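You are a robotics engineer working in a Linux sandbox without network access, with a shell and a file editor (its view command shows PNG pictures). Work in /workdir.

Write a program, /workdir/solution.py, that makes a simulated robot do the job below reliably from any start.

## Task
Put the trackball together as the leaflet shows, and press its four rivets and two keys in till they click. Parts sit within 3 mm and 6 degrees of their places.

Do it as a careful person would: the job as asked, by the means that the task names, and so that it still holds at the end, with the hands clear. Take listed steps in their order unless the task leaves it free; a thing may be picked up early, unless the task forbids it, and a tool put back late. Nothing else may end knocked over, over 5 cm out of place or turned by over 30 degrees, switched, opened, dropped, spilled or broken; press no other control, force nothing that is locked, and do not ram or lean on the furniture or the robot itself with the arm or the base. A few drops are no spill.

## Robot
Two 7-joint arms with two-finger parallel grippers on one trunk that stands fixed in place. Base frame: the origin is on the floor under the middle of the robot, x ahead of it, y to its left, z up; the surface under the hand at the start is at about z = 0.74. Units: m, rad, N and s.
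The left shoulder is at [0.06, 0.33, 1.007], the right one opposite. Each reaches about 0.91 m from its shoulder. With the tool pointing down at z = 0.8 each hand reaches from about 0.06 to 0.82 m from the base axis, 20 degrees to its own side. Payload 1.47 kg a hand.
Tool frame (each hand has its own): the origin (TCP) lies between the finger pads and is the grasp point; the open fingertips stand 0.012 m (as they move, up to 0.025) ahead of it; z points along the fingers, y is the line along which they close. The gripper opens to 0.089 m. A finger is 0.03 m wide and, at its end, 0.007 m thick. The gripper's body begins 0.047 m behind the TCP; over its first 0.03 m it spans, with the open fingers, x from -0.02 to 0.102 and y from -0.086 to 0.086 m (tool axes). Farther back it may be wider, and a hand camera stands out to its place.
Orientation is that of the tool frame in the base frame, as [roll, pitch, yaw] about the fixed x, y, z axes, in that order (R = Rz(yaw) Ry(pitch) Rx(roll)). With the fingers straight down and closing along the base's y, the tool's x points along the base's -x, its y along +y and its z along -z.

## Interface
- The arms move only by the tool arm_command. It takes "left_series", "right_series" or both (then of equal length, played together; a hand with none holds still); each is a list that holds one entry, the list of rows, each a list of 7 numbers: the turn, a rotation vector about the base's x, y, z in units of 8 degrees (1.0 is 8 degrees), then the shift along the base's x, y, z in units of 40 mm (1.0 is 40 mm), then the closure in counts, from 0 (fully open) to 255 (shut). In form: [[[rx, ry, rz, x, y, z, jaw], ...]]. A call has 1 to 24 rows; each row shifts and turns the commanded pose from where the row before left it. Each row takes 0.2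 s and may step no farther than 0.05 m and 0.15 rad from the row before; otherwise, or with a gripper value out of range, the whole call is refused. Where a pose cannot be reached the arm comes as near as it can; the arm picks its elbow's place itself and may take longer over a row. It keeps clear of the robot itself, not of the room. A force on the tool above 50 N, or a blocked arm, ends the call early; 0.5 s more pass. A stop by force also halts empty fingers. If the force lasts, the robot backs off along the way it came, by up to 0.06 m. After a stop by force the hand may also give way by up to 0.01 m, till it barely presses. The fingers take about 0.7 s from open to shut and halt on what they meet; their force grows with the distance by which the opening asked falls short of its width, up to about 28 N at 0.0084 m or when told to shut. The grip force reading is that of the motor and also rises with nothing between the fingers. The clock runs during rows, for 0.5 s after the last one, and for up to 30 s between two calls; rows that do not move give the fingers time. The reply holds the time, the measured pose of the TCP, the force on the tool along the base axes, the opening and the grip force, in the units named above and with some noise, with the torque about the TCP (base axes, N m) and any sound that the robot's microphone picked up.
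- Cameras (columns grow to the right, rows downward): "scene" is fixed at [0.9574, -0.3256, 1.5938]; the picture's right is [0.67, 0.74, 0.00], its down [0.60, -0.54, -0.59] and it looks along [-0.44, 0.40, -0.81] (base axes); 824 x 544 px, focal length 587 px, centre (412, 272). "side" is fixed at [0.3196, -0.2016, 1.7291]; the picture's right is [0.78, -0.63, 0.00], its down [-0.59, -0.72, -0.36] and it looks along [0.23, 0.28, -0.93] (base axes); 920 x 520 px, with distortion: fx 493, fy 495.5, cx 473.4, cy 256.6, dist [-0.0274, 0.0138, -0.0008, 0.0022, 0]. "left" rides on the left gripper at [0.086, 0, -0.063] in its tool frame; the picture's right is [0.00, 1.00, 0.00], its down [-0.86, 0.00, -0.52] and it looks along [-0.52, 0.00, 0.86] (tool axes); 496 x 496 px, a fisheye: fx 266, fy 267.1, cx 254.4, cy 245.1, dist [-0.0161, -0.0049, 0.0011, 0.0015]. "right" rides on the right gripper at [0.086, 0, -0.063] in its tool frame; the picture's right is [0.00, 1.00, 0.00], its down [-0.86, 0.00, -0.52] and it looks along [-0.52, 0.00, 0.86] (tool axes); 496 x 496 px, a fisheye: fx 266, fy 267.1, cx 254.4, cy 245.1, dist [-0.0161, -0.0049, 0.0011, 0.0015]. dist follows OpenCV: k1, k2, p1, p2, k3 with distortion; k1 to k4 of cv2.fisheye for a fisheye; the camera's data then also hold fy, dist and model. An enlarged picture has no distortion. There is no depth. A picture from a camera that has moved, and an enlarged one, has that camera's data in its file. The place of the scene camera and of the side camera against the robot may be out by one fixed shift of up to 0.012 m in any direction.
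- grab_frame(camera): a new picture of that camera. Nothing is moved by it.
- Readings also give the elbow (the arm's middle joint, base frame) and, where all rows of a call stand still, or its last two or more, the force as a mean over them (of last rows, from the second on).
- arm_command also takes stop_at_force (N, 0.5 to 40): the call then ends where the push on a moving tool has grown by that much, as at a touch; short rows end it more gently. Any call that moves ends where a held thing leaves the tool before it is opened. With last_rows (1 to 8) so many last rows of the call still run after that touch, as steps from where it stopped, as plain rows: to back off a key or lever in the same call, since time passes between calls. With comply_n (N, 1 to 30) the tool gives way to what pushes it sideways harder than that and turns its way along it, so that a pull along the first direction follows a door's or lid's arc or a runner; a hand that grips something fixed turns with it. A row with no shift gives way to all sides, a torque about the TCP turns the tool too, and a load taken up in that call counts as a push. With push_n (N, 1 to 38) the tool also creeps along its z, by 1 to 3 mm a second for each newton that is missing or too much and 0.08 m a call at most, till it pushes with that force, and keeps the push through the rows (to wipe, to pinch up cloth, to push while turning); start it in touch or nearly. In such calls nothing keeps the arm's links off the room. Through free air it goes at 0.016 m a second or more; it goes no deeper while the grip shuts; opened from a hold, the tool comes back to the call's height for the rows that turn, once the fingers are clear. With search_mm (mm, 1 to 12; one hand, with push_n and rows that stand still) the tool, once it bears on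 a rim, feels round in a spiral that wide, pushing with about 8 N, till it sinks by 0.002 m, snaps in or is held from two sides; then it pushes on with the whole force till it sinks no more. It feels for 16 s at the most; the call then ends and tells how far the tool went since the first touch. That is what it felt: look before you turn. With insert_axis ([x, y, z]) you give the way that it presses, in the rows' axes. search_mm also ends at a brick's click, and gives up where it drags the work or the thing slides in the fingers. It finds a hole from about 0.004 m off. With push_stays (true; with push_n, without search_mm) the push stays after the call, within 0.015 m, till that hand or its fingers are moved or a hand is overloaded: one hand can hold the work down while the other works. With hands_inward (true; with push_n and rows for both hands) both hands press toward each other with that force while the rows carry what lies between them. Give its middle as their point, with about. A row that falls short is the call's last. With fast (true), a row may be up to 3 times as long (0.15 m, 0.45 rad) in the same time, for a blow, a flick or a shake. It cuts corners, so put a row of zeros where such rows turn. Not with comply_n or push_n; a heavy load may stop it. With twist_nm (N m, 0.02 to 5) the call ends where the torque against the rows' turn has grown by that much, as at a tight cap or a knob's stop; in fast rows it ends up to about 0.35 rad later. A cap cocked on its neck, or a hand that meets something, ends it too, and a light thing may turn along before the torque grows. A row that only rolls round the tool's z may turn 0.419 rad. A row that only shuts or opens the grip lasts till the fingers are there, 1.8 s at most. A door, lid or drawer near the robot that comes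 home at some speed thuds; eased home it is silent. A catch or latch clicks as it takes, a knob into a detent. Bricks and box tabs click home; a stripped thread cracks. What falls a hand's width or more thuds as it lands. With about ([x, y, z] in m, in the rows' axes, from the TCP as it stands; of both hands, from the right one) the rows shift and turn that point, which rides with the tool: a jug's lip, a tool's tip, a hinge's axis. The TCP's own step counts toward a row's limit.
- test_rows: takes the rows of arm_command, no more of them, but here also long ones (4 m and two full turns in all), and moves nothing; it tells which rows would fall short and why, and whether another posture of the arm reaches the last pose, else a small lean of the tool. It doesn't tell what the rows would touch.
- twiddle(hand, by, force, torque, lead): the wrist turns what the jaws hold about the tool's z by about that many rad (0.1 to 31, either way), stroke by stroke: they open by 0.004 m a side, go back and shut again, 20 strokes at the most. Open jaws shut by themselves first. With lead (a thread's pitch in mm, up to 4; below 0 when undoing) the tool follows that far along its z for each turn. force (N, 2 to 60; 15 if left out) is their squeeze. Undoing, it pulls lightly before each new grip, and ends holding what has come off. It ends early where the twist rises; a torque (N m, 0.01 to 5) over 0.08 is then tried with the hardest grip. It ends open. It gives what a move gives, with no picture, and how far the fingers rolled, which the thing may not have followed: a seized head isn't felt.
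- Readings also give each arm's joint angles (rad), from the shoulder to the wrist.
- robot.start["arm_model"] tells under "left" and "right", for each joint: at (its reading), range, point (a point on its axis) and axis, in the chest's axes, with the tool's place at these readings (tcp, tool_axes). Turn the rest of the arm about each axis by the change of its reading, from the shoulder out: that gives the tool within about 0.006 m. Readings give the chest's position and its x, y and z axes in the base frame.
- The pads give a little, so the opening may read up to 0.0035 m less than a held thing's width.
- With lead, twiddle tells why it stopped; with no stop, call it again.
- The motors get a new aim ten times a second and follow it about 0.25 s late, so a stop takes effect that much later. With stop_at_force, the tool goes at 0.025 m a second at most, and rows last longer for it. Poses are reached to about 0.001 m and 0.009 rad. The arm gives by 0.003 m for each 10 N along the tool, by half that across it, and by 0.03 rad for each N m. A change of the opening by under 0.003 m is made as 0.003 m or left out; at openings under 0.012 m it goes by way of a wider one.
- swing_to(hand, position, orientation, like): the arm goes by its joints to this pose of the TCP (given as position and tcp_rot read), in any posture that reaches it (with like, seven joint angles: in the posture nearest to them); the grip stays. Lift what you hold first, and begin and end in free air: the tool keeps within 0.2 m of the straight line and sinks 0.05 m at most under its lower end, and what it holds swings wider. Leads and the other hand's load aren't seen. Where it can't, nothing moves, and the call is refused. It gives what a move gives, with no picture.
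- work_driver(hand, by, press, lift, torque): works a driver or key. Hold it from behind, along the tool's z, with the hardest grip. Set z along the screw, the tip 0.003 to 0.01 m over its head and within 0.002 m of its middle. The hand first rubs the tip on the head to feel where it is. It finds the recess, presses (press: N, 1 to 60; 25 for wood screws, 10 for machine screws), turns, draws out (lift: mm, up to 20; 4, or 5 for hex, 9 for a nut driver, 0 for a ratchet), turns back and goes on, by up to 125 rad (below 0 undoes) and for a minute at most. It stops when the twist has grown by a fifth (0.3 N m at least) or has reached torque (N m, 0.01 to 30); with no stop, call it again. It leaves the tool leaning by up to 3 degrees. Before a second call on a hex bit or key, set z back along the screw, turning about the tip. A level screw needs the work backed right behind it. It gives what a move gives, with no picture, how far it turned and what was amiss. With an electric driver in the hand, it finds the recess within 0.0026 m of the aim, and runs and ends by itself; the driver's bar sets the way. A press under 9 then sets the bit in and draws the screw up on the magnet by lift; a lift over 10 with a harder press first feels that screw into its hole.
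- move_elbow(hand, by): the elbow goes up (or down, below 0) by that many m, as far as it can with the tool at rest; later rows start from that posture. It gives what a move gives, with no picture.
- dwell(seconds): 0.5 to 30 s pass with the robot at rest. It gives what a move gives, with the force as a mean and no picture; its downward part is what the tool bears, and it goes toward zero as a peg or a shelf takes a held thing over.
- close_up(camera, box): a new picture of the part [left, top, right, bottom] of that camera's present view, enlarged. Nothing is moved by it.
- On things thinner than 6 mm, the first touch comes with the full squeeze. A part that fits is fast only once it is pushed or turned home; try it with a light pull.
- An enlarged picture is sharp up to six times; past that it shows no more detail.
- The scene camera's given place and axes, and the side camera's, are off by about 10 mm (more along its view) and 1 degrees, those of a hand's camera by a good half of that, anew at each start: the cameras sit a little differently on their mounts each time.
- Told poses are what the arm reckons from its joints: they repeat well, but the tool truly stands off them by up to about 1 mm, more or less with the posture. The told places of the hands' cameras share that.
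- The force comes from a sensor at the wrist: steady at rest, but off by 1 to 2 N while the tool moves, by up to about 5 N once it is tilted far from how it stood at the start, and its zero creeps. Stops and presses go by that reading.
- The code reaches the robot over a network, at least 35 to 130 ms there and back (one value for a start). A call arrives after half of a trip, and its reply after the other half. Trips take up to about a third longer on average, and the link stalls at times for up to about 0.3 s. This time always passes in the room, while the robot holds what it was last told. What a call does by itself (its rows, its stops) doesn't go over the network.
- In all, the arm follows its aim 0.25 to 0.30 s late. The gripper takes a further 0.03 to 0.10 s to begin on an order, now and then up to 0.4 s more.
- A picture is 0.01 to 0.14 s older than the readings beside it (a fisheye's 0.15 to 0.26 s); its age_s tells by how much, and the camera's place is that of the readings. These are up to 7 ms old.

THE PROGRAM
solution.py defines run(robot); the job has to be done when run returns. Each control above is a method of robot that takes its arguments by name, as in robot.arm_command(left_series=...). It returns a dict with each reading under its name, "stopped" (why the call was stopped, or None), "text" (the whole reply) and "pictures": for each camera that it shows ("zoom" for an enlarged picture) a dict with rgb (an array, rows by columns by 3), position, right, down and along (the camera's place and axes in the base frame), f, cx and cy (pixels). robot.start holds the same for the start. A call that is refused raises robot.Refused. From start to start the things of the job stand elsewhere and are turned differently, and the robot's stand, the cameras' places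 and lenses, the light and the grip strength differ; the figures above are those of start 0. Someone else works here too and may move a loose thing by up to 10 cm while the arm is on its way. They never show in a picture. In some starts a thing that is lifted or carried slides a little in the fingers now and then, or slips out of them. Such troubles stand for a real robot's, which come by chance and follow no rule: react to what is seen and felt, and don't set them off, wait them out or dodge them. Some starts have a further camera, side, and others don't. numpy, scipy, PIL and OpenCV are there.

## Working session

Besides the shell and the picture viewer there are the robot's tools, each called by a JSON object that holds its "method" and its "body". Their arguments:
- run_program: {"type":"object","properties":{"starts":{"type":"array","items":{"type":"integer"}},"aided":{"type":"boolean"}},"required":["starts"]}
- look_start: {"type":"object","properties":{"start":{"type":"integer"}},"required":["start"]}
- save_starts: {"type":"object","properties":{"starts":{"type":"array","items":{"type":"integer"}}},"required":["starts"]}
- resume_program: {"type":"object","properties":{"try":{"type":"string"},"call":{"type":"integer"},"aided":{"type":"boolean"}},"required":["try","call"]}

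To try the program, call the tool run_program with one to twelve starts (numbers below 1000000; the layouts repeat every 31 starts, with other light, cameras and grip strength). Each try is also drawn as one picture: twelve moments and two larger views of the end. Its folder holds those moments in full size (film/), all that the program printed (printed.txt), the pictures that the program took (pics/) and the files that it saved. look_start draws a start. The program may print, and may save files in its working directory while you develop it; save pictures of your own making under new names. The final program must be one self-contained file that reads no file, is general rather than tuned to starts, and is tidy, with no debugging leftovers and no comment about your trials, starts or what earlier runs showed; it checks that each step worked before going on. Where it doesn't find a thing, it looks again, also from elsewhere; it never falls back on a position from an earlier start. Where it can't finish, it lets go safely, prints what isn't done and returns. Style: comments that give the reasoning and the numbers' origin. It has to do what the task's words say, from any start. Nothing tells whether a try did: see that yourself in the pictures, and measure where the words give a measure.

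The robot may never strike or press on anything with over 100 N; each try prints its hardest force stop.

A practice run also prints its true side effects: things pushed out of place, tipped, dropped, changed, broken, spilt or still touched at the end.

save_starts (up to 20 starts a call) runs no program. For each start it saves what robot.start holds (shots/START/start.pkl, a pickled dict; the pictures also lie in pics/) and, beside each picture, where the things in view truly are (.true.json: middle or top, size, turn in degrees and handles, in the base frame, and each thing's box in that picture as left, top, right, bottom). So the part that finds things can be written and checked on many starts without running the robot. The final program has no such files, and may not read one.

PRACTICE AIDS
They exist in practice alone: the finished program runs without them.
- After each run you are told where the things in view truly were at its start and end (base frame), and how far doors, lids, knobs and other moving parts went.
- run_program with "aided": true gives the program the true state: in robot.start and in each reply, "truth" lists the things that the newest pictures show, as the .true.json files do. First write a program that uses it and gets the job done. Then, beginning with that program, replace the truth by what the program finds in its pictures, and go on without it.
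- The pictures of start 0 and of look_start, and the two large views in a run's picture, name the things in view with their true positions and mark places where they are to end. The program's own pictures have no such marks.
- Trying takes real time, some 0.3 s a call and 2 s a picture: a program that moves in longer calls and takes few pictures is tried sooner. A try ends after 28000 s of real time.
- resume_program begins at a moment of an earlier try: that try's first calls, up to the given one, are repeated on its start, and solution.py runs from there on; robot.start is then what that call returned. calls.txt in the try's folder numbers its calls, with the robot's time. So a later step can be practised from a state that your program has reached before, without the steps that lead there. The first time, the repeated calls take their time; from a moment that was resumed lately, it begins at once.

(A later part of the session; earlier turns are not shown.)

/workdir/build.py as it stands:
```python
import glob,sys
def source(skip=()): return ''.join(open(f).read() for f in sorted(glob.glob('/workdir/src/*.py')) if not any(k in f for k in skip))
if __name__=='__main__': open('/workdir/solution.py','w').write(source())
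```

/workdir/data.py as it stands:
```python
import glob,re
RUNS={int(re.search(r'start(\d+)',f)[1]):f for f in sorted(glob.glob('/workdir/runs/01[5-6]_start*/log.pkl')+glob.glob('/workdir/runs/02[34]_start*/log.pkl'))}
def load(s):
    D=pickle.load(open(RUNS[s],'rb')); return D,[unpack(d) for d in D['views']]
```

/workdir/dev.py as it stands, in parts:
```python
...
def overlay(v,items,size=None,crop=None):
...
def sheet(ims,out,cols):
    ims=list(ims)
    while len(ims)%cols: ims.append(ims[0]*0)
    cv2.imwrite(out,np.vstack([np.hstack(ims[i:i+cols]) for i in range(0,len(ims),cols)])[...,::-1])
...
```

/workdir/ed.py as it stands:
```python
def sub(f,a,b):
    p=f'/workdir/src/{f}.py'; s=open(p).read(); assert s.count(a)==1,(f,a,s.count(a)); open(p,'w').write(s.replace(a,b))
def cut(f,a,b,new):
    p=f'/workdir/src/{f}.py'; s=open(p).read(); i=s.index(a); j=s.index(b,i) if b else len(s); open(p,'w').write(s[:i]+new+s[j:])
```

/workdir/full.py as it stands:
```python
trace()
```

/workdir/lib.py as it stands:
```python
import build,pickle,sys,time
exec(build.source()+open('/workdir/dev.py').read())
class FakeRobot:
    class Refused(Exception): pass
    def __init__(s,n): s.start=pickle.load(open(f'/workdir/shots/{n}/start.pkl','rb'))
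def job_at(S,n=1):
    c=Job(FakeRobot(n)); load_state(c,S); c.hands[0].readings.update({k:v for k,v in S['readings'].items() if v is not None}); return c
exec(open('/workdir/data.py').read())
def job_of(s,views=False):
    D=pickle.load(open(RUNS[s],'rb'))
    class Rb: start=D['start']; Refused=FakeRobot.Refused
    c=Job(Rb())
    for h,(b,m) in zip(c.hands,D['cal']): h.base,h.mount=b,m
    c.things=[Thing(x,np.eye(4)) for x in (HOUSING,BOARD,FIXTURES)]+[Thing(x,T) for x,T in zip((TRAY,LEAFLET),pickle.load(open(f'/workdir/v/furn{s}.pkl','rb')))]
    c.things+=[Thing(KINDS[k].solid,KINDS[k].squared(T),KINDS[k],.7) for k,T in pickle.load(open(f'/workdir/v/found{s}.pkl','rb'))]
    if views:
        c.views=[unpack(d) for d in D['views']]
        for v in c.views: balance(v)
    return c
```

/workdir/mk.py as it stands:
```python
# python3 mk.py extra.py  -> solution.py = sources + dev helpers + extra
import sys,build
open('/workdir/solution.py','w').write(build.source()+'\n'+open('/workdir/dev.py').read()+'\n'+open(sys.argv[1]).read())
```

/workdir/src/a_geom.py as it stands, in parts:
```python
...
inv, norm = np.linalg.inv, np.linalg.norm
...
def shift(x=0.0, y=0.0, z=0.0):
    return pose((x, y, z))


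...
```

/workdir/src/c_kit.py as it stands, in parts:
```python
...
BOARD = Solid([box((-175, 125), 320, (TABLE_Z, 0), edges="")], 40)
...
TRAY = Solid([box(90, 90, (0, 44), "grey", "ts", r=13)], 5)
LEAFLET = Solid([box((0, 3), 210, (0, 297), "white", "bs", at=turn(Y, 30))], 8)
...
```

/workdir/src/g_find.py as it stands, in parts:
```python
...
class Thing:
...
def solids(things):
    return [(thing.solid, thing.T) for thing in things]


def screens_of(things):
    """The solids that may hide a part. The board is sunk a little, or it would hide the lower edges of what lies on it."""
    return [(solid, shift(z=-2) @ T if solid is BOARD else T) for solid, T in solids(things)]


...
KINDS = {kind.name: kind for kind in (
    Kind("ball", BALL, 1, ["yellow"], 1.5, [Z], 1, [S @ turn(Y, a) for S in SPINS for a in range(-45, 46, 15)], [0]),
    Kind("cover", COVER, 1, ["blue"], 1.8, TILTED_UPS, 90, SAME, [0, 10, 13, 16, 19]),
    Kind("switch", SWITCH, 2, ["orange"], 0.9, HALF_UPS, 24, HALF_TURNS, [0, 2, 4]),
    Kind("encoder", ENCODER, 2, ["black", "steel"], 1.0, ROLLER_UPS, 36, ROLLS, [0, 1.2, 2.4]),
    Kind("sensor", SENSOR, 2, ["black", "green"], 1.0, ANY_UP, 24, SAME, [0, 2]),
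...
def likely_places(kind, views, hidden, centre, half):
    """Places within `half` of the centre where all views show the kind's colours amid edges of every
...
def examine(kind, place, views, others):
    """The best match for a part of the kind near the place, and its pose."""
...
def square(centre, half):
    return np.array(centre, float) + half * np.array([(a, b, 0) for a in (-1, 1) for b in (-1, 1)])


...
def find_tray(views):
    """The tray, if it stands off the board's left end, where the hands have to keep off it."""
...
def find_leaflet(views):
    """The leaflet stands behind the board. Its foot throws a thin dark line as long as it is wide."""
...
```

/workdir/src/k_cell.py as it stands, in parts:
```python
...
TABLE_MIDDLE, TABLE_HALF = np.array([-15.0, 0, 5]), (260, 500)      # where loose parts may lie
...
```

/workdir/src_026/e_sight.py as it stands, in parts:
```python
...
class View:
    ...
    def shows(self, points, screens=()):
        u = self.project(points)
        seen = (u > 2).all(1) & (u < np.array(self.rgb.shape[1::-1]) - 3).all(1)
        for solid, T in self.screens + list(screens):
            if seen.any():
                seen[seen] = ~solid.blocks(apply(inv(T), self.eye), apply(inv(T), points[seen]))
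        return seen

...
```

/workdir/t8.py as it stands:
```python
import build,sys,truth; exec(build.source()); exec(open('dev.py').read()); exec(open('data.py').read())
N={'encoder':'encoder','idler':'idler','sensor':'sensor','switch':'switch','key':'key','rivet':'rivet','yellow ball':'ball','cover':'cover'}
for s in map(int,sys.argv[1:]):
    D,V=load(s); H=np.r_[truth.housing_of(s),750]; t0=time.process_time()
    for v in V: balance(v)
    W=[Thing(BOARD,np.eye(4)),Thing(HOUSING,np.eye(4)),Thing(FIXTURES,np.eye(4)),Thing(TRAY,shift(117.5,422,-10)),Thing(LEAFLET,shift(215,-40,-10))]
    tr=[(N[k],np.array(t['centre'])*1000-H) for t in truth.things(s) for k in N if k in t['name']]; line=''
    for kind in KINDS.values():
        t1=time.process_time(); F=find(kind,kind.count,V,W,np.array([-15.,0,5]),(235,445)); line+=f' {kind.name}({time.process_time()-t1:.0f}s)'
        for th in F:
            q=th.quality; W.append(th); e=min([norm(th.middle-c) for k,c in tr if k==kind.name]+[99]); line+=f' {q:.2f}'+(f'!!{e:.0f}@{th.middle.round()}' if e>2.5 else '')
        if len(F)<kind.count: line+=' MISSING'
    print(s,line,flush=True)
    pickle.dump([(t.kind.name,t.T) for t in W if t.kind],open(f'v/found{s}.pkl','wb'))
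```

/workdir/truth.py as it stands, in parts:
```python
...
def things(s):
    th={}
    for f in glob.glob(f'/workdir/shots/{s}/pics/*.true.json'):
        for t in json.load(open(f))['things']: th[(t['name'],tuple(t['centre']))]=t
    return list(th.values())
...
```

```bash
cd /workdir && cat > t32.py <<'E'
import sys; exec(open('lib.py').read())
for s,name,c in ((12,'encoder',(87,337,0)),(15,'sensor',(30,336,1))):
    J=job_of(s,True); V=J.views; c=np.array(c,float); kind=KINDS[name]
    print([ (t.T[:3,3]) for t in J.things[3:5]], [t.T[:3,3] for t in find_tray(V)])
    W=J.things
    for bare in ([BOARD],):
        P=likely_places(kind,V,solids(t for t in W if t.solid not in bare),TABLE_MIDDLE,TABLE_HALF); print(P[:12])
    print(examine(kind,c,V,W)[0],[v.shows(square(c,10),screens_of(W)).sum() for v in V])
    vs=sorted([v for v in V if v.shows(square(c,15),).any()],key=lambda v:norm(v.eye-c))[:4]
    sheet([overlay(v,v.screens+solids(W[3:4]),380,(c,60)) for v in vs],f'v/m{s}.png',4)
a=np.vstack([cv2.imread(f'v/m{s}.png') for s in (12,15)]); cv2.imwrite('v/a.jpg',a)
E
python3 t32.py
```

```text
[array([117.53, 441.87, -10.62]), array([187., -60., -10.])] [array([117.53, 441.87, -10.62])]
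[[  69.   327.     5. ]
 [-241.5 -180.     5. ]
 [-241.5   55.5    5. ]
 [-235.5  -27.     5. ]
 [-274.5 -372.     5. ]
 [-238.5  -87.     5. ]
 [-162.  -316.5    5. ]
 [-181.5  -79.5    5. ]
 [-247.5 -441.     5. ]
 [-169.5  313.5    5. ]
 [ 243.  -283.5    5. ]
 [-238.5  217.5    5. ]]
0.7180080578577556 [np.int64(4), np.int64(2), np.int64(4), np.int64(4), np.int64(0), np.int64(4), np.int64(0), np.int64(0)]
[array([117.33, 442.24, -10.73]), array([187.,  75., -10.])] [array([117.33, 442.24, -10.73])]
[[-181.5  190.5    5. ]
 [  33.   330.     5. ]
 [-180.   -64.5    5. ]
 [-177.   309.     5. ]
 [-181.5  -19.5    5. ]
 [-181.5   61.5    5. ]
 [-180.   100.5    5. ]
 [-181.5   19.5    5. ]
 [ 124.5  310.5    5. ]
 [-180.   136.5    5. ]
 [-181.5  264.     5. ]
 [ 127.5  -27.     5. ]]
0.6097922349816164 [np.int64(4), np.int64(2), np.int64(4), np.int64(4), np.int64(0), np.int64(4), np.int64(0), np.int64(0)]
```

View /workdir/v/a.jpg

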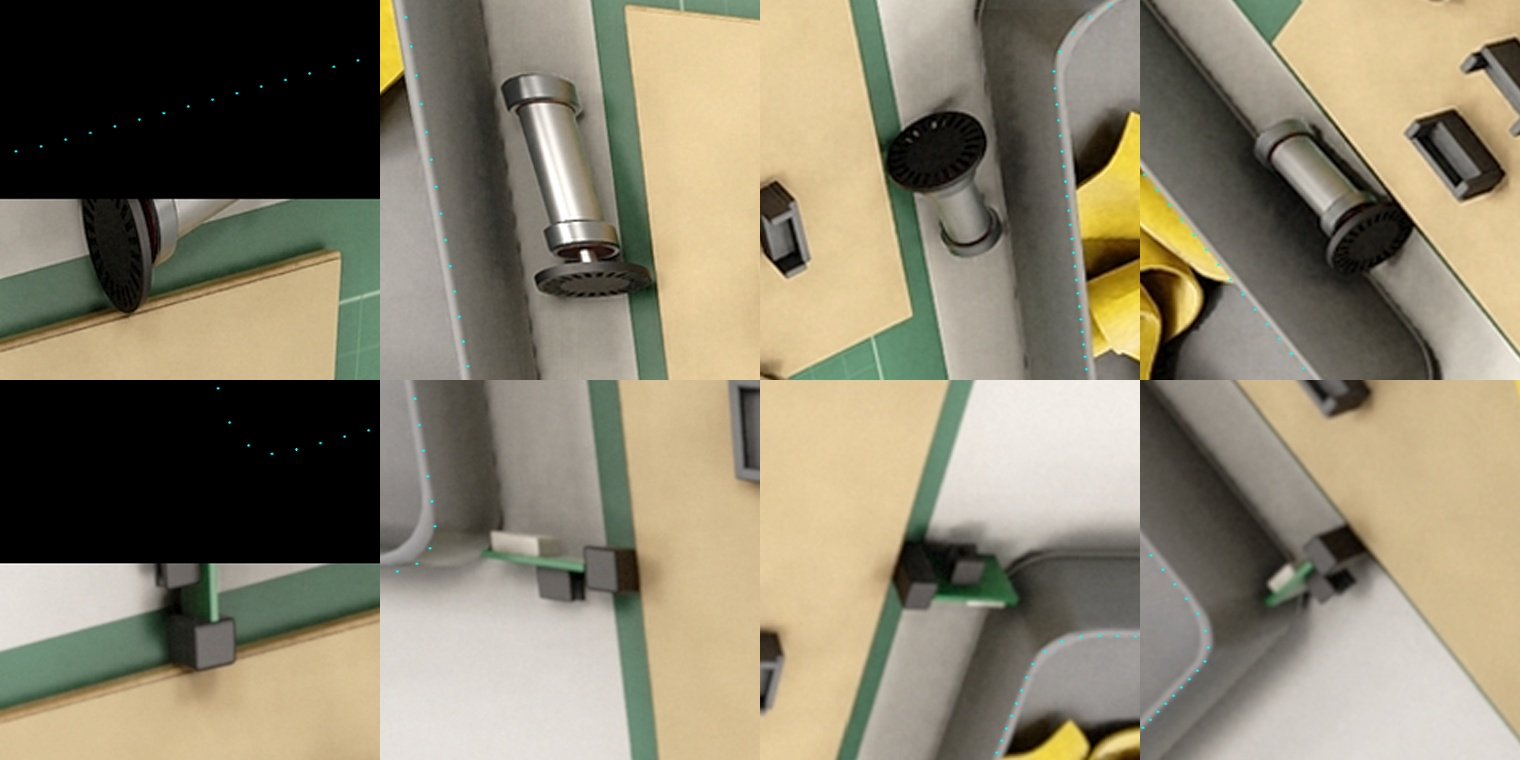

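```bash
cd /workdir && python3 - <<'E'
from ed import sub
s=open('t8.py').read()
s=s.replace("Thing(TRAY,shift(117.5,422,-10)),Thing(LEAFLET,shift(215,-40,-10))]","]+find_tray(V)+find_leaflet(V)").replace("np.array([-15.,0,5]),(235,445)","TABLE_MIDDLE,TABLE_HALF").replace("open(f'v/found{s}.pkl','wb')","open(f'v/foundnew{s}.pkl','wb')")
open('t8.py','w').write(s)
E
cp v/bak/found*.pkl v/; python3 t8.py 12 & python3 t8.py 15; wait; python3 mk.py full.py
```

```text
12  ball(1s) 0.85 cover(3s) 0.86 switch(2s) 0.81 0.79 encoder(2s) 0.78 0.72 sensor(4s) 0.82 0.79 rivet(6s) 0.75 0.71 0.68 0.66 idler(3s) 0.71 key(10s) 0.67 0.66
15  ball(1s) 0.73 cover(3s) 0.85 switch(2s) 0.69 0.69 encoder(10s) 0.68 0.67 sensor(10s) 0.81 0.61 rivet(6s) 0.82 0.79 0.68 0.67 idler(5s) 0.62 key(7s) 0.72 0.67
```

{"method": "run_program", "body": {"starts": [43,44,45,46,47,48,49,50,51,52,53,54]}}

```text
start 43: the program ran to its end; ended at 1322 s after 751 calls; force stops 0; side effects: none; picture: runs/029_start43/film.png
truly, at the start (base frame, m): encoder roller middle [0.707, 0.327, 0.75], turned -167.0 degrees; encoder roller middle [0.44, -0.061, 0.756], turned -142.0 degrees; idler roller middle [0.73, 0.25, 0.758], turned -141.0 degrees; optical sensor middle [0.476, 0.206, 0.766], turned 4.0 degrees; optical sensor middle [0.762, 0.145, 0.756], turned -85.0 degrees; click switch middle [0.433, 0.203, 0.75], turned -44.0 degrees; click switch middle [0.395, -0.012, 0.75], turned 94.0 degrees; yellow ball middle [0.472, 0.106, 0.779], turned 81.0 degrees; trackball cover middle [0.654, -0.24, 0.766], turned -105.0 degrees; push rivet middle [0.516, -0.258, 0.757], turned 37.0 degrees; push rivet middle [0.705, -0.119, 0.757], turned -105.0 degrees; push rivet middle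 [0.626, -0.114, 0.757], turned -26.0 degrees; push rivet middle [0.484, -0.204, 0.757], turned 25.0 degrees; click key middle [0.489, -0.315, 0.76], turned -151.0 degrees; click key middle [0.485, -0.25, 0.76], turned -90.0 degrees; trackball housing middle [0.62, -0.01, 0.777], turned -90.0 degrees
truly, at the end (base frame, m): encoder roller middle [0.625, 0.016, 0.774], turned -180.0 degrees; encoder roller middle [0.658, -0.018, 0.774], turned -90.0 degrees; idler roller middle [0.608, -0.035, 0.774], turned 135.0 degrees; optical sensor middle [0.674, -0.037, 0.773], turned -91.0 degrees; optical sensor middle [0.605, 0.032, 0.773], turned -1.0 degrees; click switch middle [0.569, 0.021, 0.78], turned -90.0 degrees; click switch middle [0.569, -0.04, 0.78], turned 90.0 degrees; yellow ball middle [0.628, -0.014, 0.792], turned -159.0 degrees; trackball cover middle [0.621, -0.01, 0.79], turned -90.0 degrees; push rivet middle [0.681, 0.053, 0.804], turned 65.0 degrees; push rivet middle [0.559, 0.053, 0.804], turned -175.0 degrees; push rivet middle [0.559, -0.073, 0.804], turned -123.0 degrees; push rivet middle [0.681, -0.073, 0.804], turned -86.0 degrees; click key middle [0.57, -0.04, 0.805], turned -90.0 degrees; click key middle [0.57, 0.02, 0.805], turned 90.0 degrees
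Step 10, put in the rivet: the rivet is not where it was.
The trackball is together, and its rivets and keys have clicked.

start 44: the program ran to its end; ended at 1297 s after 754 calls; force stops 0; side effects: none; picture: runs/029_start44/film.png
truly, at the start (base frame, m): encoder roller middle [0.55, 0.033, 0.76], turned 1.0 degrees; encoder roller middle [0.546, 0.093, 0.76], turned 111.0 degrees; idler roller middle [0.522, 0.186, 0.758], turned 50.0 degrees; optical sensor middle [0.503, 0.248, 0.766], turned -121.0 degrees; optical sensor middle [0.755, 0.132, 0.766], turned 101.0 degrees; click switch middle [0.663, 0.219, 0.76], turned -58.0 degrees; click switch middle [0.667, 0.104, 0.76], turned -2.0 degrees; yellow ball middle [0.518, -0.065, 0.779], turned 13.0 degrees; trackball cover middle [0.7, -0.265, 0.766], turned -90.0 degrees; push rivet middle [0.698, -0.366, 0.757], turned -19.0 degrees; push rivet middle [0.583, -0.401, 0.745], turned -173.0 degrees; push rivet middle [0.733, -0.155, 0.757], turned 179.0 degrees; push rivet middle [0.533, -0.4, 0.746], turned 22.0 degrees; click key middle [0.544, -0.179, 0.76], turned 125.0 degrees; click key middle [0.535, -0.3, 0.76], turned -90.0 degrees; trackball kit board middle [0.645, -0.06, 0.752], turned -90.0 degrees
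truly, at the end (base frame, m): encoder roller middle [0.708, -0.067, 0.774], turned -90.0 degrees; encoder roller middle [0.675, -0.034, 0.774], turned -180.0 degrees; idler roller middle [0.657, -0.084, 0.774], turned -45.0 degrees; optical sensor middle [0.723, -0.087, 0.773], turned -90.0 degrees; optical sensor middle [0.655, -0.019, 0.773], turned 0.0 degrees; click switch middle [0.619, -0.089, 0.78], turned -90.0 degrees; click switch middle [0.62, -0.029, 0.78], turned -90.0 degrees; yellow ball middle [0.678, -0.064, 0.792], turned 161.0 degrees; trackball cover middle [0.671, -0.059, 0.79], turned -90.0 degrees; push rivet middle [0.731, -0.123, 0.804], turned -80.0 degrees; push rivet middle [0.609, 0.003, 0.804], turned 161.0 degrees; push rivet middle [0.731, 0.003, 0.804], turned 175.0 degrees; push rivet middle [0.609, -0.123, 0.804], turned -146.0 degrees; click key middle [0.62, -0.03, 0.805], turned -90.0 degrees; click key middle [0.62, -0.09, 0.805], turned -90.0 degrees
Step 13, put in the rivet: the rivet is not where it was.
Step 13, put in the rivet: the rivet is not where it was.
The trackball is together, and its rivets and keys have clicked.

start 45: the program ran to its end; ended at 967 s after 579 calls; force stops 0; side effects: none; picture: runs/029_start45/film.png
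truly, at the start (base frame, m): encoder roller middle [0.699, 0.076, 0.755], turned -179.0 degrees; encoder roller middle [0.7, 0.206, 0.756], turned 19.0 degrees; idler roller middle [0.443, 0.142, 0.758], turned -64.0 degrees; optical sensor middle [0.681, 0.327, 0.766], turned -29.0 degrees; optical sensor middle [0.397, 0.126, 0.766], turned -47.0 degrees; click switch middle [0.379, 0.282, 0.746], turned -89.0 degrees; click switch middle [0.426, 0.012, 0.76], turned 66.0 degrees; yellow ball middle [0.566, 0.216, 0.779], turned -179.0 degrees; trackball cover middle [0.605, -0.079, 0.766], turned -173.0 degrees; push rivet middle [0.466, -0.117, 0.757], turned 103.0 degrees; push rivet middle [0.452, -0.261, 0.745], turned 127.0 degrees; push rivet middle [0.453, -0.215, 0.757], turned -87.0 degrees; push rivet middle [0.443, -0.043, 0.757], turned -50.0 degrees; click key middle [0.481, -0.018, 0.76], turned -86.0 degrees; click key middle [0.436, -0.167, 0.76], turned 15.0 degrees; trackball housing middle [0.57, 0.09, 0.777], turned -90.0 degrees
truly, at the end (base frame, m): encoder roller middle [0.575, 0.115, 0.774], turned -180.0 degrees; encoder roller middle [0.607, 0.083, 0.774], turned -90.0 degrees; idler roller middle [0.557, 0.065, 0.774], turned 135.0 degrees; optical sensor middle [0.555, 0.132, 0.773], turned 0.0 degrees; optical sensor middle [0.623, 0.063, 0.773], turned -89.0 degrees; click switch middle [0.375, 0.28, 0.746], turned -88.0 degrees; click switch middle [0.518, 0.06, 0.78], turned 90.0 degrees; yellow ball middle [0.566, 0.216, 0.779], turned -179.0 degrees; trackball cover middle [0.605, -0.079, 0.766], turned -173.0 degrees; push rivet middle [0.466, -0.117, 0.757], turned 103.0 degrees; push rivet middle [0.452, -0.261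, 0.745], turned 127.0 degrees; push rivet middle [0.453, -0.215, 0.757], turned -87.0 degrees; push rivet middle [0.443, -0.043, 0.757], turned -50.0 degrees; click key middle [0.481, -0.018, 0.76], turned -86.0 degrees; click key middle [0.436, -0.167, 0.76], turned 15.0 degrees
Looking over the table: the right arm did not get there (stopped (right hand): the arm was blocked; the comman
Step 7, put in the switch: the right arm did not get there (it fell short).
Step 7, put in the switch: the right arm did not get there (it fell short).
Step 7, put in the switch: the right arm did not get there (it fell short).
Step 7, put in the switch: the right arm did not get there (it fell short).
Step 7, put in the switch: the right arm did not get there (it fell short).
Step 7, put in the switch: the right arm did not get there (it fell short).
Step 7, put in the switch: the switch would not go in as it was held.
Step 7, put in the switch: the right arm did not get there (it fell short).
Step 7, put in the switch: the right arm did not get there (it fell short).
Step 7, put in the switch: the right arm did not get there (it fell short).
Step 7, put in the switch: the switch would not go in as it was held.
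Step 7, put in the switch: the right arm did not get there (it fell short).
Not done: put in the switch (step 7); put in the ball (step 8); put in the cover (step 9); put in the rivet (s

start 46: the program ran to its end; ended at 1655 s after 975 calls; force stops 0; side effects: none; picture: runs/029_start46/film.png
truly, at the start (base frame, m): encoder roller middle [0.484, 0.174, 0.76], turned -145.0 degrees; encoder roller middle [0.488, 0.247, 0.76], turned 46.0 degrees; idler roller middle [0.726, 0.296, 0.758], turned 31.0 degrees; optical sensor middle [0.65, 0.376, 0.751], turned 78.0 degrees; optical sensor middle [0.499, 0.041, 0.766], turned 131.0 degrees; click switch middle [0.431, 0.257, 0.75], turned 97.0 degrees; click switch middle [0.741, 0.034, 0.76], turned 10.0 degrees; yellow ball middle [0.624, 0.226, 0.779], turned -176.0 degrees; trackball cover middle [0.683, -0.187, 0.766], turned -173.0 degrees; push rivet middle [0.558, -0.081, 0.757], turned -19.0 degrees; push rivet middle [0.567, -0.112, 0.757], turned -22.0 degrees; push rivet middle [0.578, -0.308, 0.745], turned -33.0 degrees; push rivet middle [0.557, -0.266, 0.757], turned 15.0 degrees; click key middle [0.49, -0.074, 0.76], turned 82.0 degrees; click key middle [0.566, -0.229, 0.76], turned 0.0 degrees; trackball housing middle [0.62, 0.04, 0.777], turned -90.0 degrees
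truly, at the end (base frame, m): encoder roller middle [0.625, 0.066, 0.774], turned -179.0 degrees; encoder roller middle [0.658, 0.033, 0.774], turned -90.0 degrees; idler roller middle [0.608, 0.015, 0.774], turned 135.0 degrees; optical sensor middle [0.605, 0.081, 0.773], turned 1.0 degrees; optical sensor middle [0.673, 0.014, 0.773], turned -91.0 degrees; click switch middle [0.569, 0.071, 0.78], turned -90.0 degrees; click switch middle [0.569, 0.011, 0.78], turned -90.0 degrees; yellow ball middle [0.628, 0.036, 0.792], turned -71.0 degrees; trackball cover middle [0.621, 0.04, 0.79], turned -90.0 degrees; push rivet middle [0.681, -0.023, 0.804], turned -75.0 degrees; push rivet middle [0.681, 0.103, 0.804], turned 41.0 degrees; push rivet middle [0.559, -0.023, 0.804], turned -146.0 degrees; push rivet middle [0.559, 0.103, 0.804], turned 146.0 degrees; click key middle [0.57, 0.01, 0.805], turned 90.0 degrees; click key middle [0.57, 0.07, 0.805], turned -90.0 degrees
Step 5, put in the sensor: the left arm did not get there (stopped (left hand): the held thing left the tool; 
Step 12, put in the rivet: the rivet is not rightly in the fingers.
Step 13, put in the rivet: no rivet is to be seen.
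Step 13, put in the rivet: the rivet is not rightly in the fingers.
Step 13, put in the rivet: the rivet is not where it was.
The trackball is together, and its rivets and keys have clicked.

start 47: the program ran to its end; ended at 1375 s after 768 calls; force stops 0; side effects: none; picture: runs/029_start47/film.png
truly, at the start (base frame, m): encoder roller middle [0.451, 0.322, 0.76], turned -94.0 degrees; encoder roller middle [0.618, 0.187, 0.76], turned 73.0 degrees; idler roller middle [0.416, 0.301, 0.758], turned -101.0 degrees; optical sensor middle [0.51, 0.232, 0.766], turned -29.0 degrees; optical sensor middle [0.544, 0.312, 0.766], turned -124.0 degrees; click switch middle [0.673, 0.29, 0.76], turned 139.0 degrees; click switch middle [0.407, 0.222, 0.76], turned 41.0 degrees; yellow ball middle [0.367, 0.002, 0.769], turned -89.0 degrees; trackball cover middle [0.616, -0.183, 0.766], turned 80.0 degrees; push rivet middle [0.479, -0.267, 0.757], turned 37.0 degrees; push rivet middle [0.643, -0.064, 0.757], turned 15.0 degrees; push rivet middle [0.566, -0.072, 0.757], turned -13.0 degrees; push rivet middle [0.499, -0.317, 0.746], turned 37.0 degrees; click key middle [0.445, -0.12, 0.76], turned 16.0 degrees; click key middle [0.455, -0.193, 0.76], turned -90.0 degrees; duster middle [0.698, 0.485, 0.763], its own corners [[0.686, 0.573, 0.765], [0.68, 0.487, 0.745], [0.659, 0.429, 0.75], [0.778, 0.487, 0.746]], 19% lying open
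truly, at the end (base frame, m): encoder roller middle [0.574, 0.066, 0.774], turned -179.0 degrees; encoder roller middle [0.607, 0.033, 0.774], turned -91.0 degrees; idler roller middle [0.557, 0.016, 0.774], turned -45.0 degrees; optical sensor middle [0.623, 0.013, 0.773], turned -90.0 degrees; optical sensor middle [0.555, 0.081, 0.773], turned 0.0 degrees; click switch middle [0.519, 0.071, 0.78], turned 90.0 degrees; click switch middle [0.519, 0.011, 0.78], turned -90.0 degrees; yellow ball middle [0.578, 0.036, 0.792], turned 45.0 degrees; trackball cover middle [0.57, 0.04, 0.79], turned -90.0 degrees; push rivet middle [0.631, 0.103, 0.804], turned 108.0 degrees; push rivet middle [0.509, 0.103, 0.804], turned 138.0 degrees; push rivet middle [0.631, -0.023, 0.804], turned -60.0 degrees; push rivet middle [0.509, -0.023, 0.804], turned -145.0 degrees; click key middle [0.519, 0.01, 0.805], turned 90.0 degrees; click key middle [0.519, 0.07, 0.805], turned 90.0 degrees
Step 1, put in the encoder: the left arm did not get there (stopped (left hand): the held thing left the tool;
Step 2, put in the encoder: the encoder cannot be gripped where it seems to lie.
Step 2, put in the encoder: the encoder cannot be gripped where it seems to lie.
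Step 2, put in the encoder: the encoder cannot be gripped where it seems to lie.
Step 2, put in the encoder: the encoder is not rightly in the fingers.
Step 9, put in the cover: the hand met something on its way down.
The trackball is together, and its rivets and keys have clicked.

start 48: the program ran to its end; ended at 1447 s after 782 calls; force stops 0; side effects: none; picture: runs/029_start48/film.png
truly, at the start (base frame, m): encoder roller middle [0.646, 0.044, 0.763], turned 29.0 degrees; encoder roller middle [0.787, 0.026, 0.76], turned -79.0 degrees; idler roller middle [0.508, -0.023, 0.758], turned 115.0 degrees; optical sensor middle [0.482, 0.107, 0.756], turned -46.0 degrees; optical sensor middle [0.827, -0.031, 0.747], turned 104.0 degrees; click switch middle [0.609, 0.221, 0.754], turned -65.0 degrees; click switch middle [0.786, 0.121, 0.76], turned 114.0 degrees; yellow ball middle [0.511, -0.197, 0.779], turned 94.0 degrees; trackball cover middle [0.7, -0.315, 0.766], turned -90.0 degrees; push rivet middle [0.588, -0.209, 0.757], turned 82.0 degrees; push rivet middle [0.605, -0.454, 0.746], turned 8.0 degrees; push rivet middle [0.572, -0.501, 0.747], turned 113.0 degrees; push rivet middle [0.686, -0.437, 0.751], turned -169.0 degrees; click key middle [0.535, -0.28, 0.76], turned -90.0 degrees; click key middle [0.561, -0.372, 0.76], turned -153.0 degrees; trackball housing middle [0.67, -0.11, 0.777], turned -90.0 degrees
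truly, at the end (base frame, m): encoder roller middle [0.708, -0.117, 0.774], turned -90.0 degrees; encoder roller middle [0.675, -0.084, 0.774], turned -179.0 degrees; idler roller middle [0.657, -0.135, 0.774], turned -45.0 degrees; optical sensor middle [0.724, -0.137, 0.773], turned -90.0 degrees; optical sensor middle [0.655, -0.068, 0.773], turned 0.0 degrees; click switch middle [0.62, -0.08, 0.78], turned -90.0 degrees; click switch middle [0.619, -0.139, 0.78], turned 90.0 degrees; yellow ball middle [0.678, -0.114, 0.792], turned 64.0 degrees; trackball cover middle [0.671, -0.109, 0.79], turned -90.0 degrees; push rivet middle [0.731, -0.047, 0.804], turned -160.0 degrees; push rivet middle [0.609, -0.173, 0.804], turned -146.0 degrees; push rivet middle [0.731, -0.173, 0.804], turned 123.0 degrees; push rivet middle [0.609, -0.047, 0.804], turned -138.0 degrees; click key middle [0.62, -0.14, 0.805], turned 90.0 degrees; click key middle [0.62, -0.08, 0.805], turned -90.0 degrees
Step 7, put in the switch: the switch is not where it was.
Step 12, put in the rivet: the rivet is not where it was.
The trackball is together, and its rivets and keys have clicked.

start 49: the program ran to its end; ended at 1541 s after 898 calls; force stops 0; side effects: none; picture: runs/029_start49/film.png
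truly, at the start (base frame, m): encoder roller middle [0.548, 0.164, 0.757], turned -29.0 degrees; encoder roller middle [0.874, 0.38, 0.75], turned -77.0 degrees; idler roller middle [0.734, 0.236, 0.758], turned -154.0 degrees; optical sensor middle [0.806, 0.426, 0.751], turned 103.0 degrees; optical sensor middle [0.507, 0.288, 0.747], turned -90.0 degrees; click switch middle [0.675, 0.3, 0.76], turned -146.0 degrees; click switch middle [0.523, 0.085, 0.75], turned -147.0 degrees; yellow ball middle [0.56, 0.394, 0.779], turned 132.0 degrees; trackball cover middle [0.75, -0.115, 0.766], turned -90.0 degrees; push rivet middle [0.595, -0.081, 0.757], turned -74.0 degrees; push rivet middle [0.678, -0.274, 0.745], turned -73.0 degrees; push rivet middle [0.713, -0.248, 0.751], turned -120.0 degrees; push rivet middle [0.593, -0.207, 0.757], turned 4.0 degrees; click key middle [0.593, -0.122, 0.76], turned -61.0 degrees; click key middle [0.588, -0.013, 0.76], turned -74.0 degrees; trackball kit board middle [0.695, 0.09, 0.752], turned -90.0 degrees
truly, at the end (base frame, m): encoder roller middle [0.758, 0.082, 0.774], turned -90.0 degrees; encoder roller middle [0.724, 0.115, 0.774], turned -180.0 degrees; idler roller middle [0.707, 0.065, 0.774], turned -45.0 degrees; optical sensor middle [0.705, 0.131, 0.773], turned 1.0 degrees; optical sensor middle [0.773, 0.063, 0.773], turned -89.0 degrees; click switch middle [0.669, 0.119, 0.78], turned 90.0 degrees; click switch middle [0.669, 0.06, 0.78], turned 90.0 degrees; yellow ball middle [0.728, 0.086, 0.792], turned -47.0 degrees; trackball cover middle [0.721, 0.089, 0.79], turned -90.0 degrees; push rivet middle [0.781, 0.027, 0.804], turned 148.0 degrees; push rivet middle [0.659, 0.027, 0.804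], turned -146.0 degrees; push rivet middle [0.781, 0.153, 0.804], turned 141.0 degrees; push rivet middle [0.659, 0.153, 0.804], turned 146.0 degrees; click key middle [0.67, 0.119, 0.805], turned 90.0 degrees; click key middle [0.67, 0.059, 0.805], turned -90.0 degrees
Step 2, put in the encoder: the encoder is not rightly in the fingers.
Step 3, put in the idler: the idler is not rightly in the fingers.
Step 4, put in the sensor: the right arm did not get there (it fell short).
Step 5, put in the sensor: the hand met something on its way down.
Step 7, put in the switch: the left arm did not get there (stopped (left hand): the held thing left the tool; 
Step 12, put in the rivet: the rivet is not where it was.
Step 15, put in the key: the left arm did not get there (stopped (left hand): the held thing left the tool; th
The trackball is together, and its rivets and keys have clicked.

start 50: the program ran to its end; ended at 1246 s after 707 calls; force stops 0; side effects: none; picture: runs/029_start50/film.png
truly, at the start (base frame, m): encoder roller middle [0.433, 0.218, 0.756], turned 178.0 degrees; encoder roller middle [0.515, 0.24, 0.76], turned 89.0 degrees; idler roller middle [0.619, 0.167, 0.758], turned 105.0 degrees; optical sensor middle [0.475, 0.048, 0.766], turned 121.0 degrees; optical sensor middle [0.654, 0.346, 0.766], turned -46.0 degrees; click switch middle [0.45, 0.34, 0.76], turned -73.0 degrees; click switch middle [0.619, 0.232, 0.76], turned 135.0 degrees; yellow ball middle [0.447, 0.132, 0.779], turned -27.0 degrees; trackball cover middle [0.667, -0.167, 0.766], turned 3.0 degrees; push rivet middle [0.495, -0.15, 0.757], turned 79.0 degrees; push rivet middle [0.679, -0.063, 0.757], turned -151.0 degrees; push rivet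 middle [0.61, -0.3, 0.745], turned 147.0 degrees; push rivet middle [0.647, -0.272, 0.757], turned -177.0 degrees; click key middle [0.493, -0.103, 0.76], turned -32.0 degrees; click key middle [0.507, -0.299, 0.75], turned -144.0 degrees; trackball housing middle [0.62, 0.04, 0.777], turned -90.0 degrees
truly, at the end (base frame, m): encoder roller middle [0.658, 0.033, 0.774], turned -90.0 degrees; encoder roller middle [0.625, 0.066, 0.774], turned -180.0 degrees; idler roller middle [0.607, 0.015, 0.774], turned -45.0 degrees; optical sensor middle [0.673, 0.014, 0.773], turned -90.0 degrees; optical sensor middle [0.605, 0.082, 0.773], turned 0.0 degrees; click switch middle [0.569, 0.011, 0.78], turned -90.0 degrees; click switch middle [0.569, 0.071, 0.78], turned 90.0 degrees; yellow ball middle [0.628, 0.036, 0.792], turned -86.0 degrees; trackball cover middle [0.621, 0.04, 0.79], turned -90.0 degrees; push rivet middle [0.559, 0.103, 0.804], turned 141.0 degrees; push rivet middle [0.681, 0.103, 0.804], turned 100.0 degrees; push rivet middle [0.559, -0.023, 0.804], turned -124.0 degrees; push rivet middle [0.681, -0.023, 0.804], turned -78.0 degrees; click key middle [0.57, 0.01, 0.805], turned 90.0 degrees; click key middle [0.57, 0.07, 0.805], turned -89.0 degrees
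Step 11, put in the rivet: the rivet is not where it was.
Step 13, put in the rivet: the rivet is not where it was.
The trackball is together, and its rivets and keys have clicked.

start 51: the program ran to its end; ended at 1127 s after 658 calls; force stops 0; side effects: none; picture: runs/029_start51/film.png
truly, at the start (base frame, m): encoder roller middle [0.479, 0.351, 0.76], turned 164.0 degrees; encoder roller middle [0.57, 0.367, 0.756], turned 124.0 degrees; idler roller middle [0.701, 0.301, 0.754], turned 11.0 degrees; optical sensor middle [0.359, 0.155, 0.756], turned -86.0 degrees; optical sensor middle [0.436, 0.171, 0.766], turned -140.0 degrees; click switch middle [0.654, 0.353, 0.76], turned -67.0 degrees; click switch middle [0.475, 0.003, 0.76], turned -83.0 degrees; yellow ball middle [0.422, 0.009, 0.779], turned 172.0 degrees; trackball cover middle [0.6, -0.165, 0.766], turned -90.0 degrees; push rivet middle [0.49, -0.099, 0.761], turned -90.0 degrees; push rivet middle [0.519, -0.131, 0.757], turned 2.0 degrees; push rivet middle [0.438, -0.293, 0.746], turned 86.0 degrees; push rivet middle [0.489, -0.309, 0.747], turned -27.0 degrees; click key middle [0.435, -0.13, 0.76], turned -90.0 degrees; click key middle [0.456, -0.224, 0.76], turned 157.0 degrees; trackball housing middle [0.57, 0.04, 0.777], turned -90.0 degrees
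truly, at the end (base frame, m): encoder roller middle [0.608, 0.033, 0.774], turned -91.0 degrees; encoder roller middle [0.575, 0.066, 0.774], turned -179.0 degrees; idler roller middle [0.557, 0.015, 0.774], turned -45.0 degrees; optical sensor middle [0.623, 0.014, 0.773], turned -90.0 degrees; optical sensor middle [0.555, 0.081, 0.773], turned 0.0 degrees; click switch middle [0.52, 0.011, 0.78], turned -90.0 degrees; click switch middle [0.519, 0.07, 0.78], turned 89.0 degrees; yellow ball middle [0.578, 0.036, 0.792], turned 127.0 degrees; trackball cover middle [0.57, 0.04, 0.79], turned -90.0 degrees; push rivet middle [0.509, -0.023, 0.804], turned -76.0 degrees; push rivet middle [0.631, 0.103, 0.804], turned 107.0 degrees; push rivet middle [0.509, 0.103, 0.804], turned 141.0 degrees; push rivet middle [0.631, -0.023, 0.804], turned 87.0 degrees; click key middle [0.519, 0.07, 0.805], turned -90.0 degrees; click key middle [0.52, 0.01, 0.805], turned -90.0 degrees
The trackball is together, and its rivets and keys have clicked.

start 52: the program ran to its end; ended at 1185 s after 682 calls; force stops 0; side effects: none; picture: runs/029_start52/film.png
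truly, at the start (base frame, m): encoder roller middle [0.404, 0.212, 0.751], turned 40.0 degrees; encoder roller middle [0.496, 0.272, 0.76], turned -120.0 degrees; idler roller middle [0.412, 0.086, 0.748], turned -176.0 degrees; optical sensor middle [0.472, 0.348, 0.766], turned 150.0 degrees; optical sensor middle [0.498, 0.063, 0.766], turned 147.0 degrees; click switch middle [0.723, 0.059, 0.76], turned 15.0 degrees; click switch middle [0.476, 0.174, 0.76], turned 172.0 degrees; yellow ball middle [0.599, 0.318, 0.779], turned 162.0 degrees; trackball cover middle [0.65, -0.165, 0.766], turned -90.0 degrees; push rivet middle [0.495, -0.066, 0.757], turned -89.0 degrees; push rivet middle [0.479, -0.245, 0.757], turned -131.0 degrees; push rivet middle [0.644, -0.068, 0.757], turned -123.0 degrees; push rivet middle [0.615, -0.264, 0.757], turned -62.0 degrees; click key middle [0.485, -0.13, 0.76], turned -90.0 degrees; click key middle [0.527, -0.297, 0.75], turned 79.0 degrees; trackball housing middle [0.62, 0.04, 0.777], turned -90.0 degrees
truly, at the end (base frame, m): encoder roller middle [0.658, 0.033, 0.774], turned -90.0 degrees; encoder roller middle [0.625, 0.066, 0.774], turned -179.0 degrees; idler roller middle [0.607, 0.015, 0.774], turned 135.0 degrees; optical sensor middle [0.674, 0.013, 0.773], turned -90.0 degrees; optical sensor middle [0.605, 0.082, 0.773], turned 0.0 degrees; click switch middle [0.569, 0.07, 0.78], turned -90.0 degrees; click switch middle [0.569, 0.011, 0.78], turned 90.0 degrees; yellow ball middle [0.628, 0.036, 0.792], turned 71.0 degrees; trackball cover middle [0.621, 0.04, 0.79], turned -90.0 degrees; push rivet middle [0.681, 0.103, 0.804], turned 86.0 degrees; push rivet middle [0.559, 0.103, 0.804],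 turned 161.0 degrees; push rivet middle [0.681, -0.023, 0.804], turned 176.0 degrees; push rivet middle [0.559, -0.023, 0.804], turned -125.0 degrees; click key middle [0.57, 0.01, 0.805], turned -90.0 degrees; click key middle [0.569, 0.07, 0.805], turned 90.0 degrees
Step 13, put in the rivet: the rivet is not where it was.
The trackball is together, and its rivets and keys have clicked.

start 53: the program ran to its end; ended at 1488 s after 861 calls; force stops 0; side effects: none; picture: runs/029_start53/film.png
truly, at the start (base frame, m): encoder roller middle [0.733, 0.071, 0.76], turned -91.0 degrees; encoder roller middle [0.683, 0.308, 0.76], turned 14.0 degrees; idler roller middle [0.633, 0.244, 0.758], turned -28.0 degrees; optical sensor middle [0.762, 0.253, 0.756], turned 87.0 degrees; optical sensor middle [0.451, 0.2, 0.766], turned 29.0 degrees; click switch middle [0.419, 0.081, 0.75], turned 49.0 degrees; click switch middle [0.426, 0.04, 0.75], turned -3.0 degrees; yellow ball middle [0.49, 0.085, 0.779], turned 123.0 degrees; trackball cover middle [0.65, -0.165, 0.766], turned -90.0 degrees; push rivet middle [0.481, -0.203, 0.757], turned -59.0 degrees; push rivet middle [0.624, -0.27, 0.757], turned 142.0 degrees; push rivet middle [0.535, -0.065, 0.757], turned -125.0 degrees; push rivet middle [0.497, -0.262, 0.757], turned 67.0 degrees; click key middle [0.573, -0.321, 0.75], turned 84.0 degrees; click key middle [0.506, -0.322, 0.75], turned -122.0 degrees; trackball housing middle [0.62, 0.04, 0.777], turned -90.0 degrees
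truly, at the end (base frame, m): encoder roller middle [0.625, 0.066, 0.774], turned -180.0 degrees; encoder roller middle [0.658, 0.033, 0.774], turned -90.0 degrees; idler roller middle [0.608, 0.015, 0.774], turned -45.0 degrees; optical sensor middle [0.605, 0.082, 0.773], turned -1.0 degrees; optical sensor middle [0.674, 0.013, 0.773], turned -90.0 degrees; click switch middle [0.569, 0.011, 0.78], turned -90.0 degrees; click switch middle [0.57, 0.07, 0.78], turned -90.0 degrees; yellow ball middle [0.628, 0.036, 0.792], turned -119.0 degrees; trackball cover middle [0.621, 0.04, 0.79], turned -90.0 degrees; push rivet middle [0.681, -0.023, 0.804], turned -12.0 degrees; push rivet middle [0.559, -0.023, 0.804], turned -147.0 degrees; push rivet middle [0.559, 0.103, 0.804], turned -168.0 degrees; push rivet middle [0.681, 0.103, 0.804], turned 129.0 degrees; click key middle [0.57, 0.07, 0.805], turned 90.0 degrees; click key middle [0.57, 0.01, 0.805], turned -90.0 degrees
Step 2, put in the encoder: the encoder is not rightly in the fingers.
Step 10, put in the rivet: the rivet is not rightly in the fingers.
Step 13, put in the rivet: the rivet is not where it was.
The trackball is together, and its rivets and keys have clicked.

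start 54: the program ran to its end; ended at 1384 s after 750 calls; force stops 0; side effects: none; picture: runs/029_start54/film.png
truly, at the start (base frame, m): encoder roller middle [0.467, -0.023, 0.76], turned 155.0 degrees; encoder roller middle [0.654, 0.245, 0.76], turned -119.0 degrees; idler roller middle [0.412, 0.001, 0.748], turned -89.0 degrees; optical sensor middle [0.732, 0.139, 0.766], turned 127.0 degrees; optical sensor middle [0.775, 0.086, 0.751], turned 132.0 degrees; click switch middle [0.425, 0.072, 0.746], turned -60.0 degrees; click switch middle [0.433, -0.115, 0.75], turned -59.0 degrees; yellow ball middle [0.776, 0.229, 0.769], turned 19.0 degrees; trackball cover middle [0.65, -0.265, 0.766], turned -90.0 degrees; push rivet middle [0.493, -0.31, 0.757], turned 140.0 degrees; push rivet middle [0.667, -0.159, 0.757], turned -152.0 degrees; push rivet middle [0.541, -0.357, 0.757], turned 173.0 degrees; push rivet middle [0.549, -0.419, 0.745], turned 98.0 degrees; click key middle [0.652, -0.404, 0.753], turned -154.0 degrees; click key middle [0.481, -0.234, 0.76], turned 147.0 degrees; trackball housing middle [0.62, -0.06, 0.777], turned -90.0 degrees
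truly, at the end (base frame, m): encoder roller middle [0.658, -0.067, 0.774], turned -90.0 degrees; encoder roller middle [0.624, -0.034, 0.774], turned -180.0 degrees; idler roller middle [0.607, -0.084, 0.774], turned 135.0 degrees; optical sensor middle [0.606, -0.018, 0.773], turned 0.0 degrees; optical sensor middle [0.674, -0.086, 0.773], turned -89.0 degrees; click switch middle [0.569, -0.03, 0.78], turned 90.0 degrees; click switch middle [0.569, -0.09, 0.78], turned 90.0 degrees; yellow ball middle [0.628, -0.064, 0.792], turned 127.0 degrees; trackball cover middle [0.62, -0.06, 0.79], turned -90.0 degrees; push rivet middle [0.559, 0.003, 0.804], turned 159.0 degrees; push rivet middle [0.681, -0.123, 0.804], turned -63.0 degrees; push rivet middle [0.681, 0.003, 0.804], turned 78.0 degrees; push rivet middle [0.559, -0.123, 0.804], turned -141.0 degrees; click key middle [0.57, -0.029, 0.805], turned 90.0 degrees; click key middle [0.569, -0.089, 0.805], turned -90.0 degrees
Step 9, put in the cover: the cover is not rightly in the fingers.
The trackball is together, and its rivets and keys have clicked.
```

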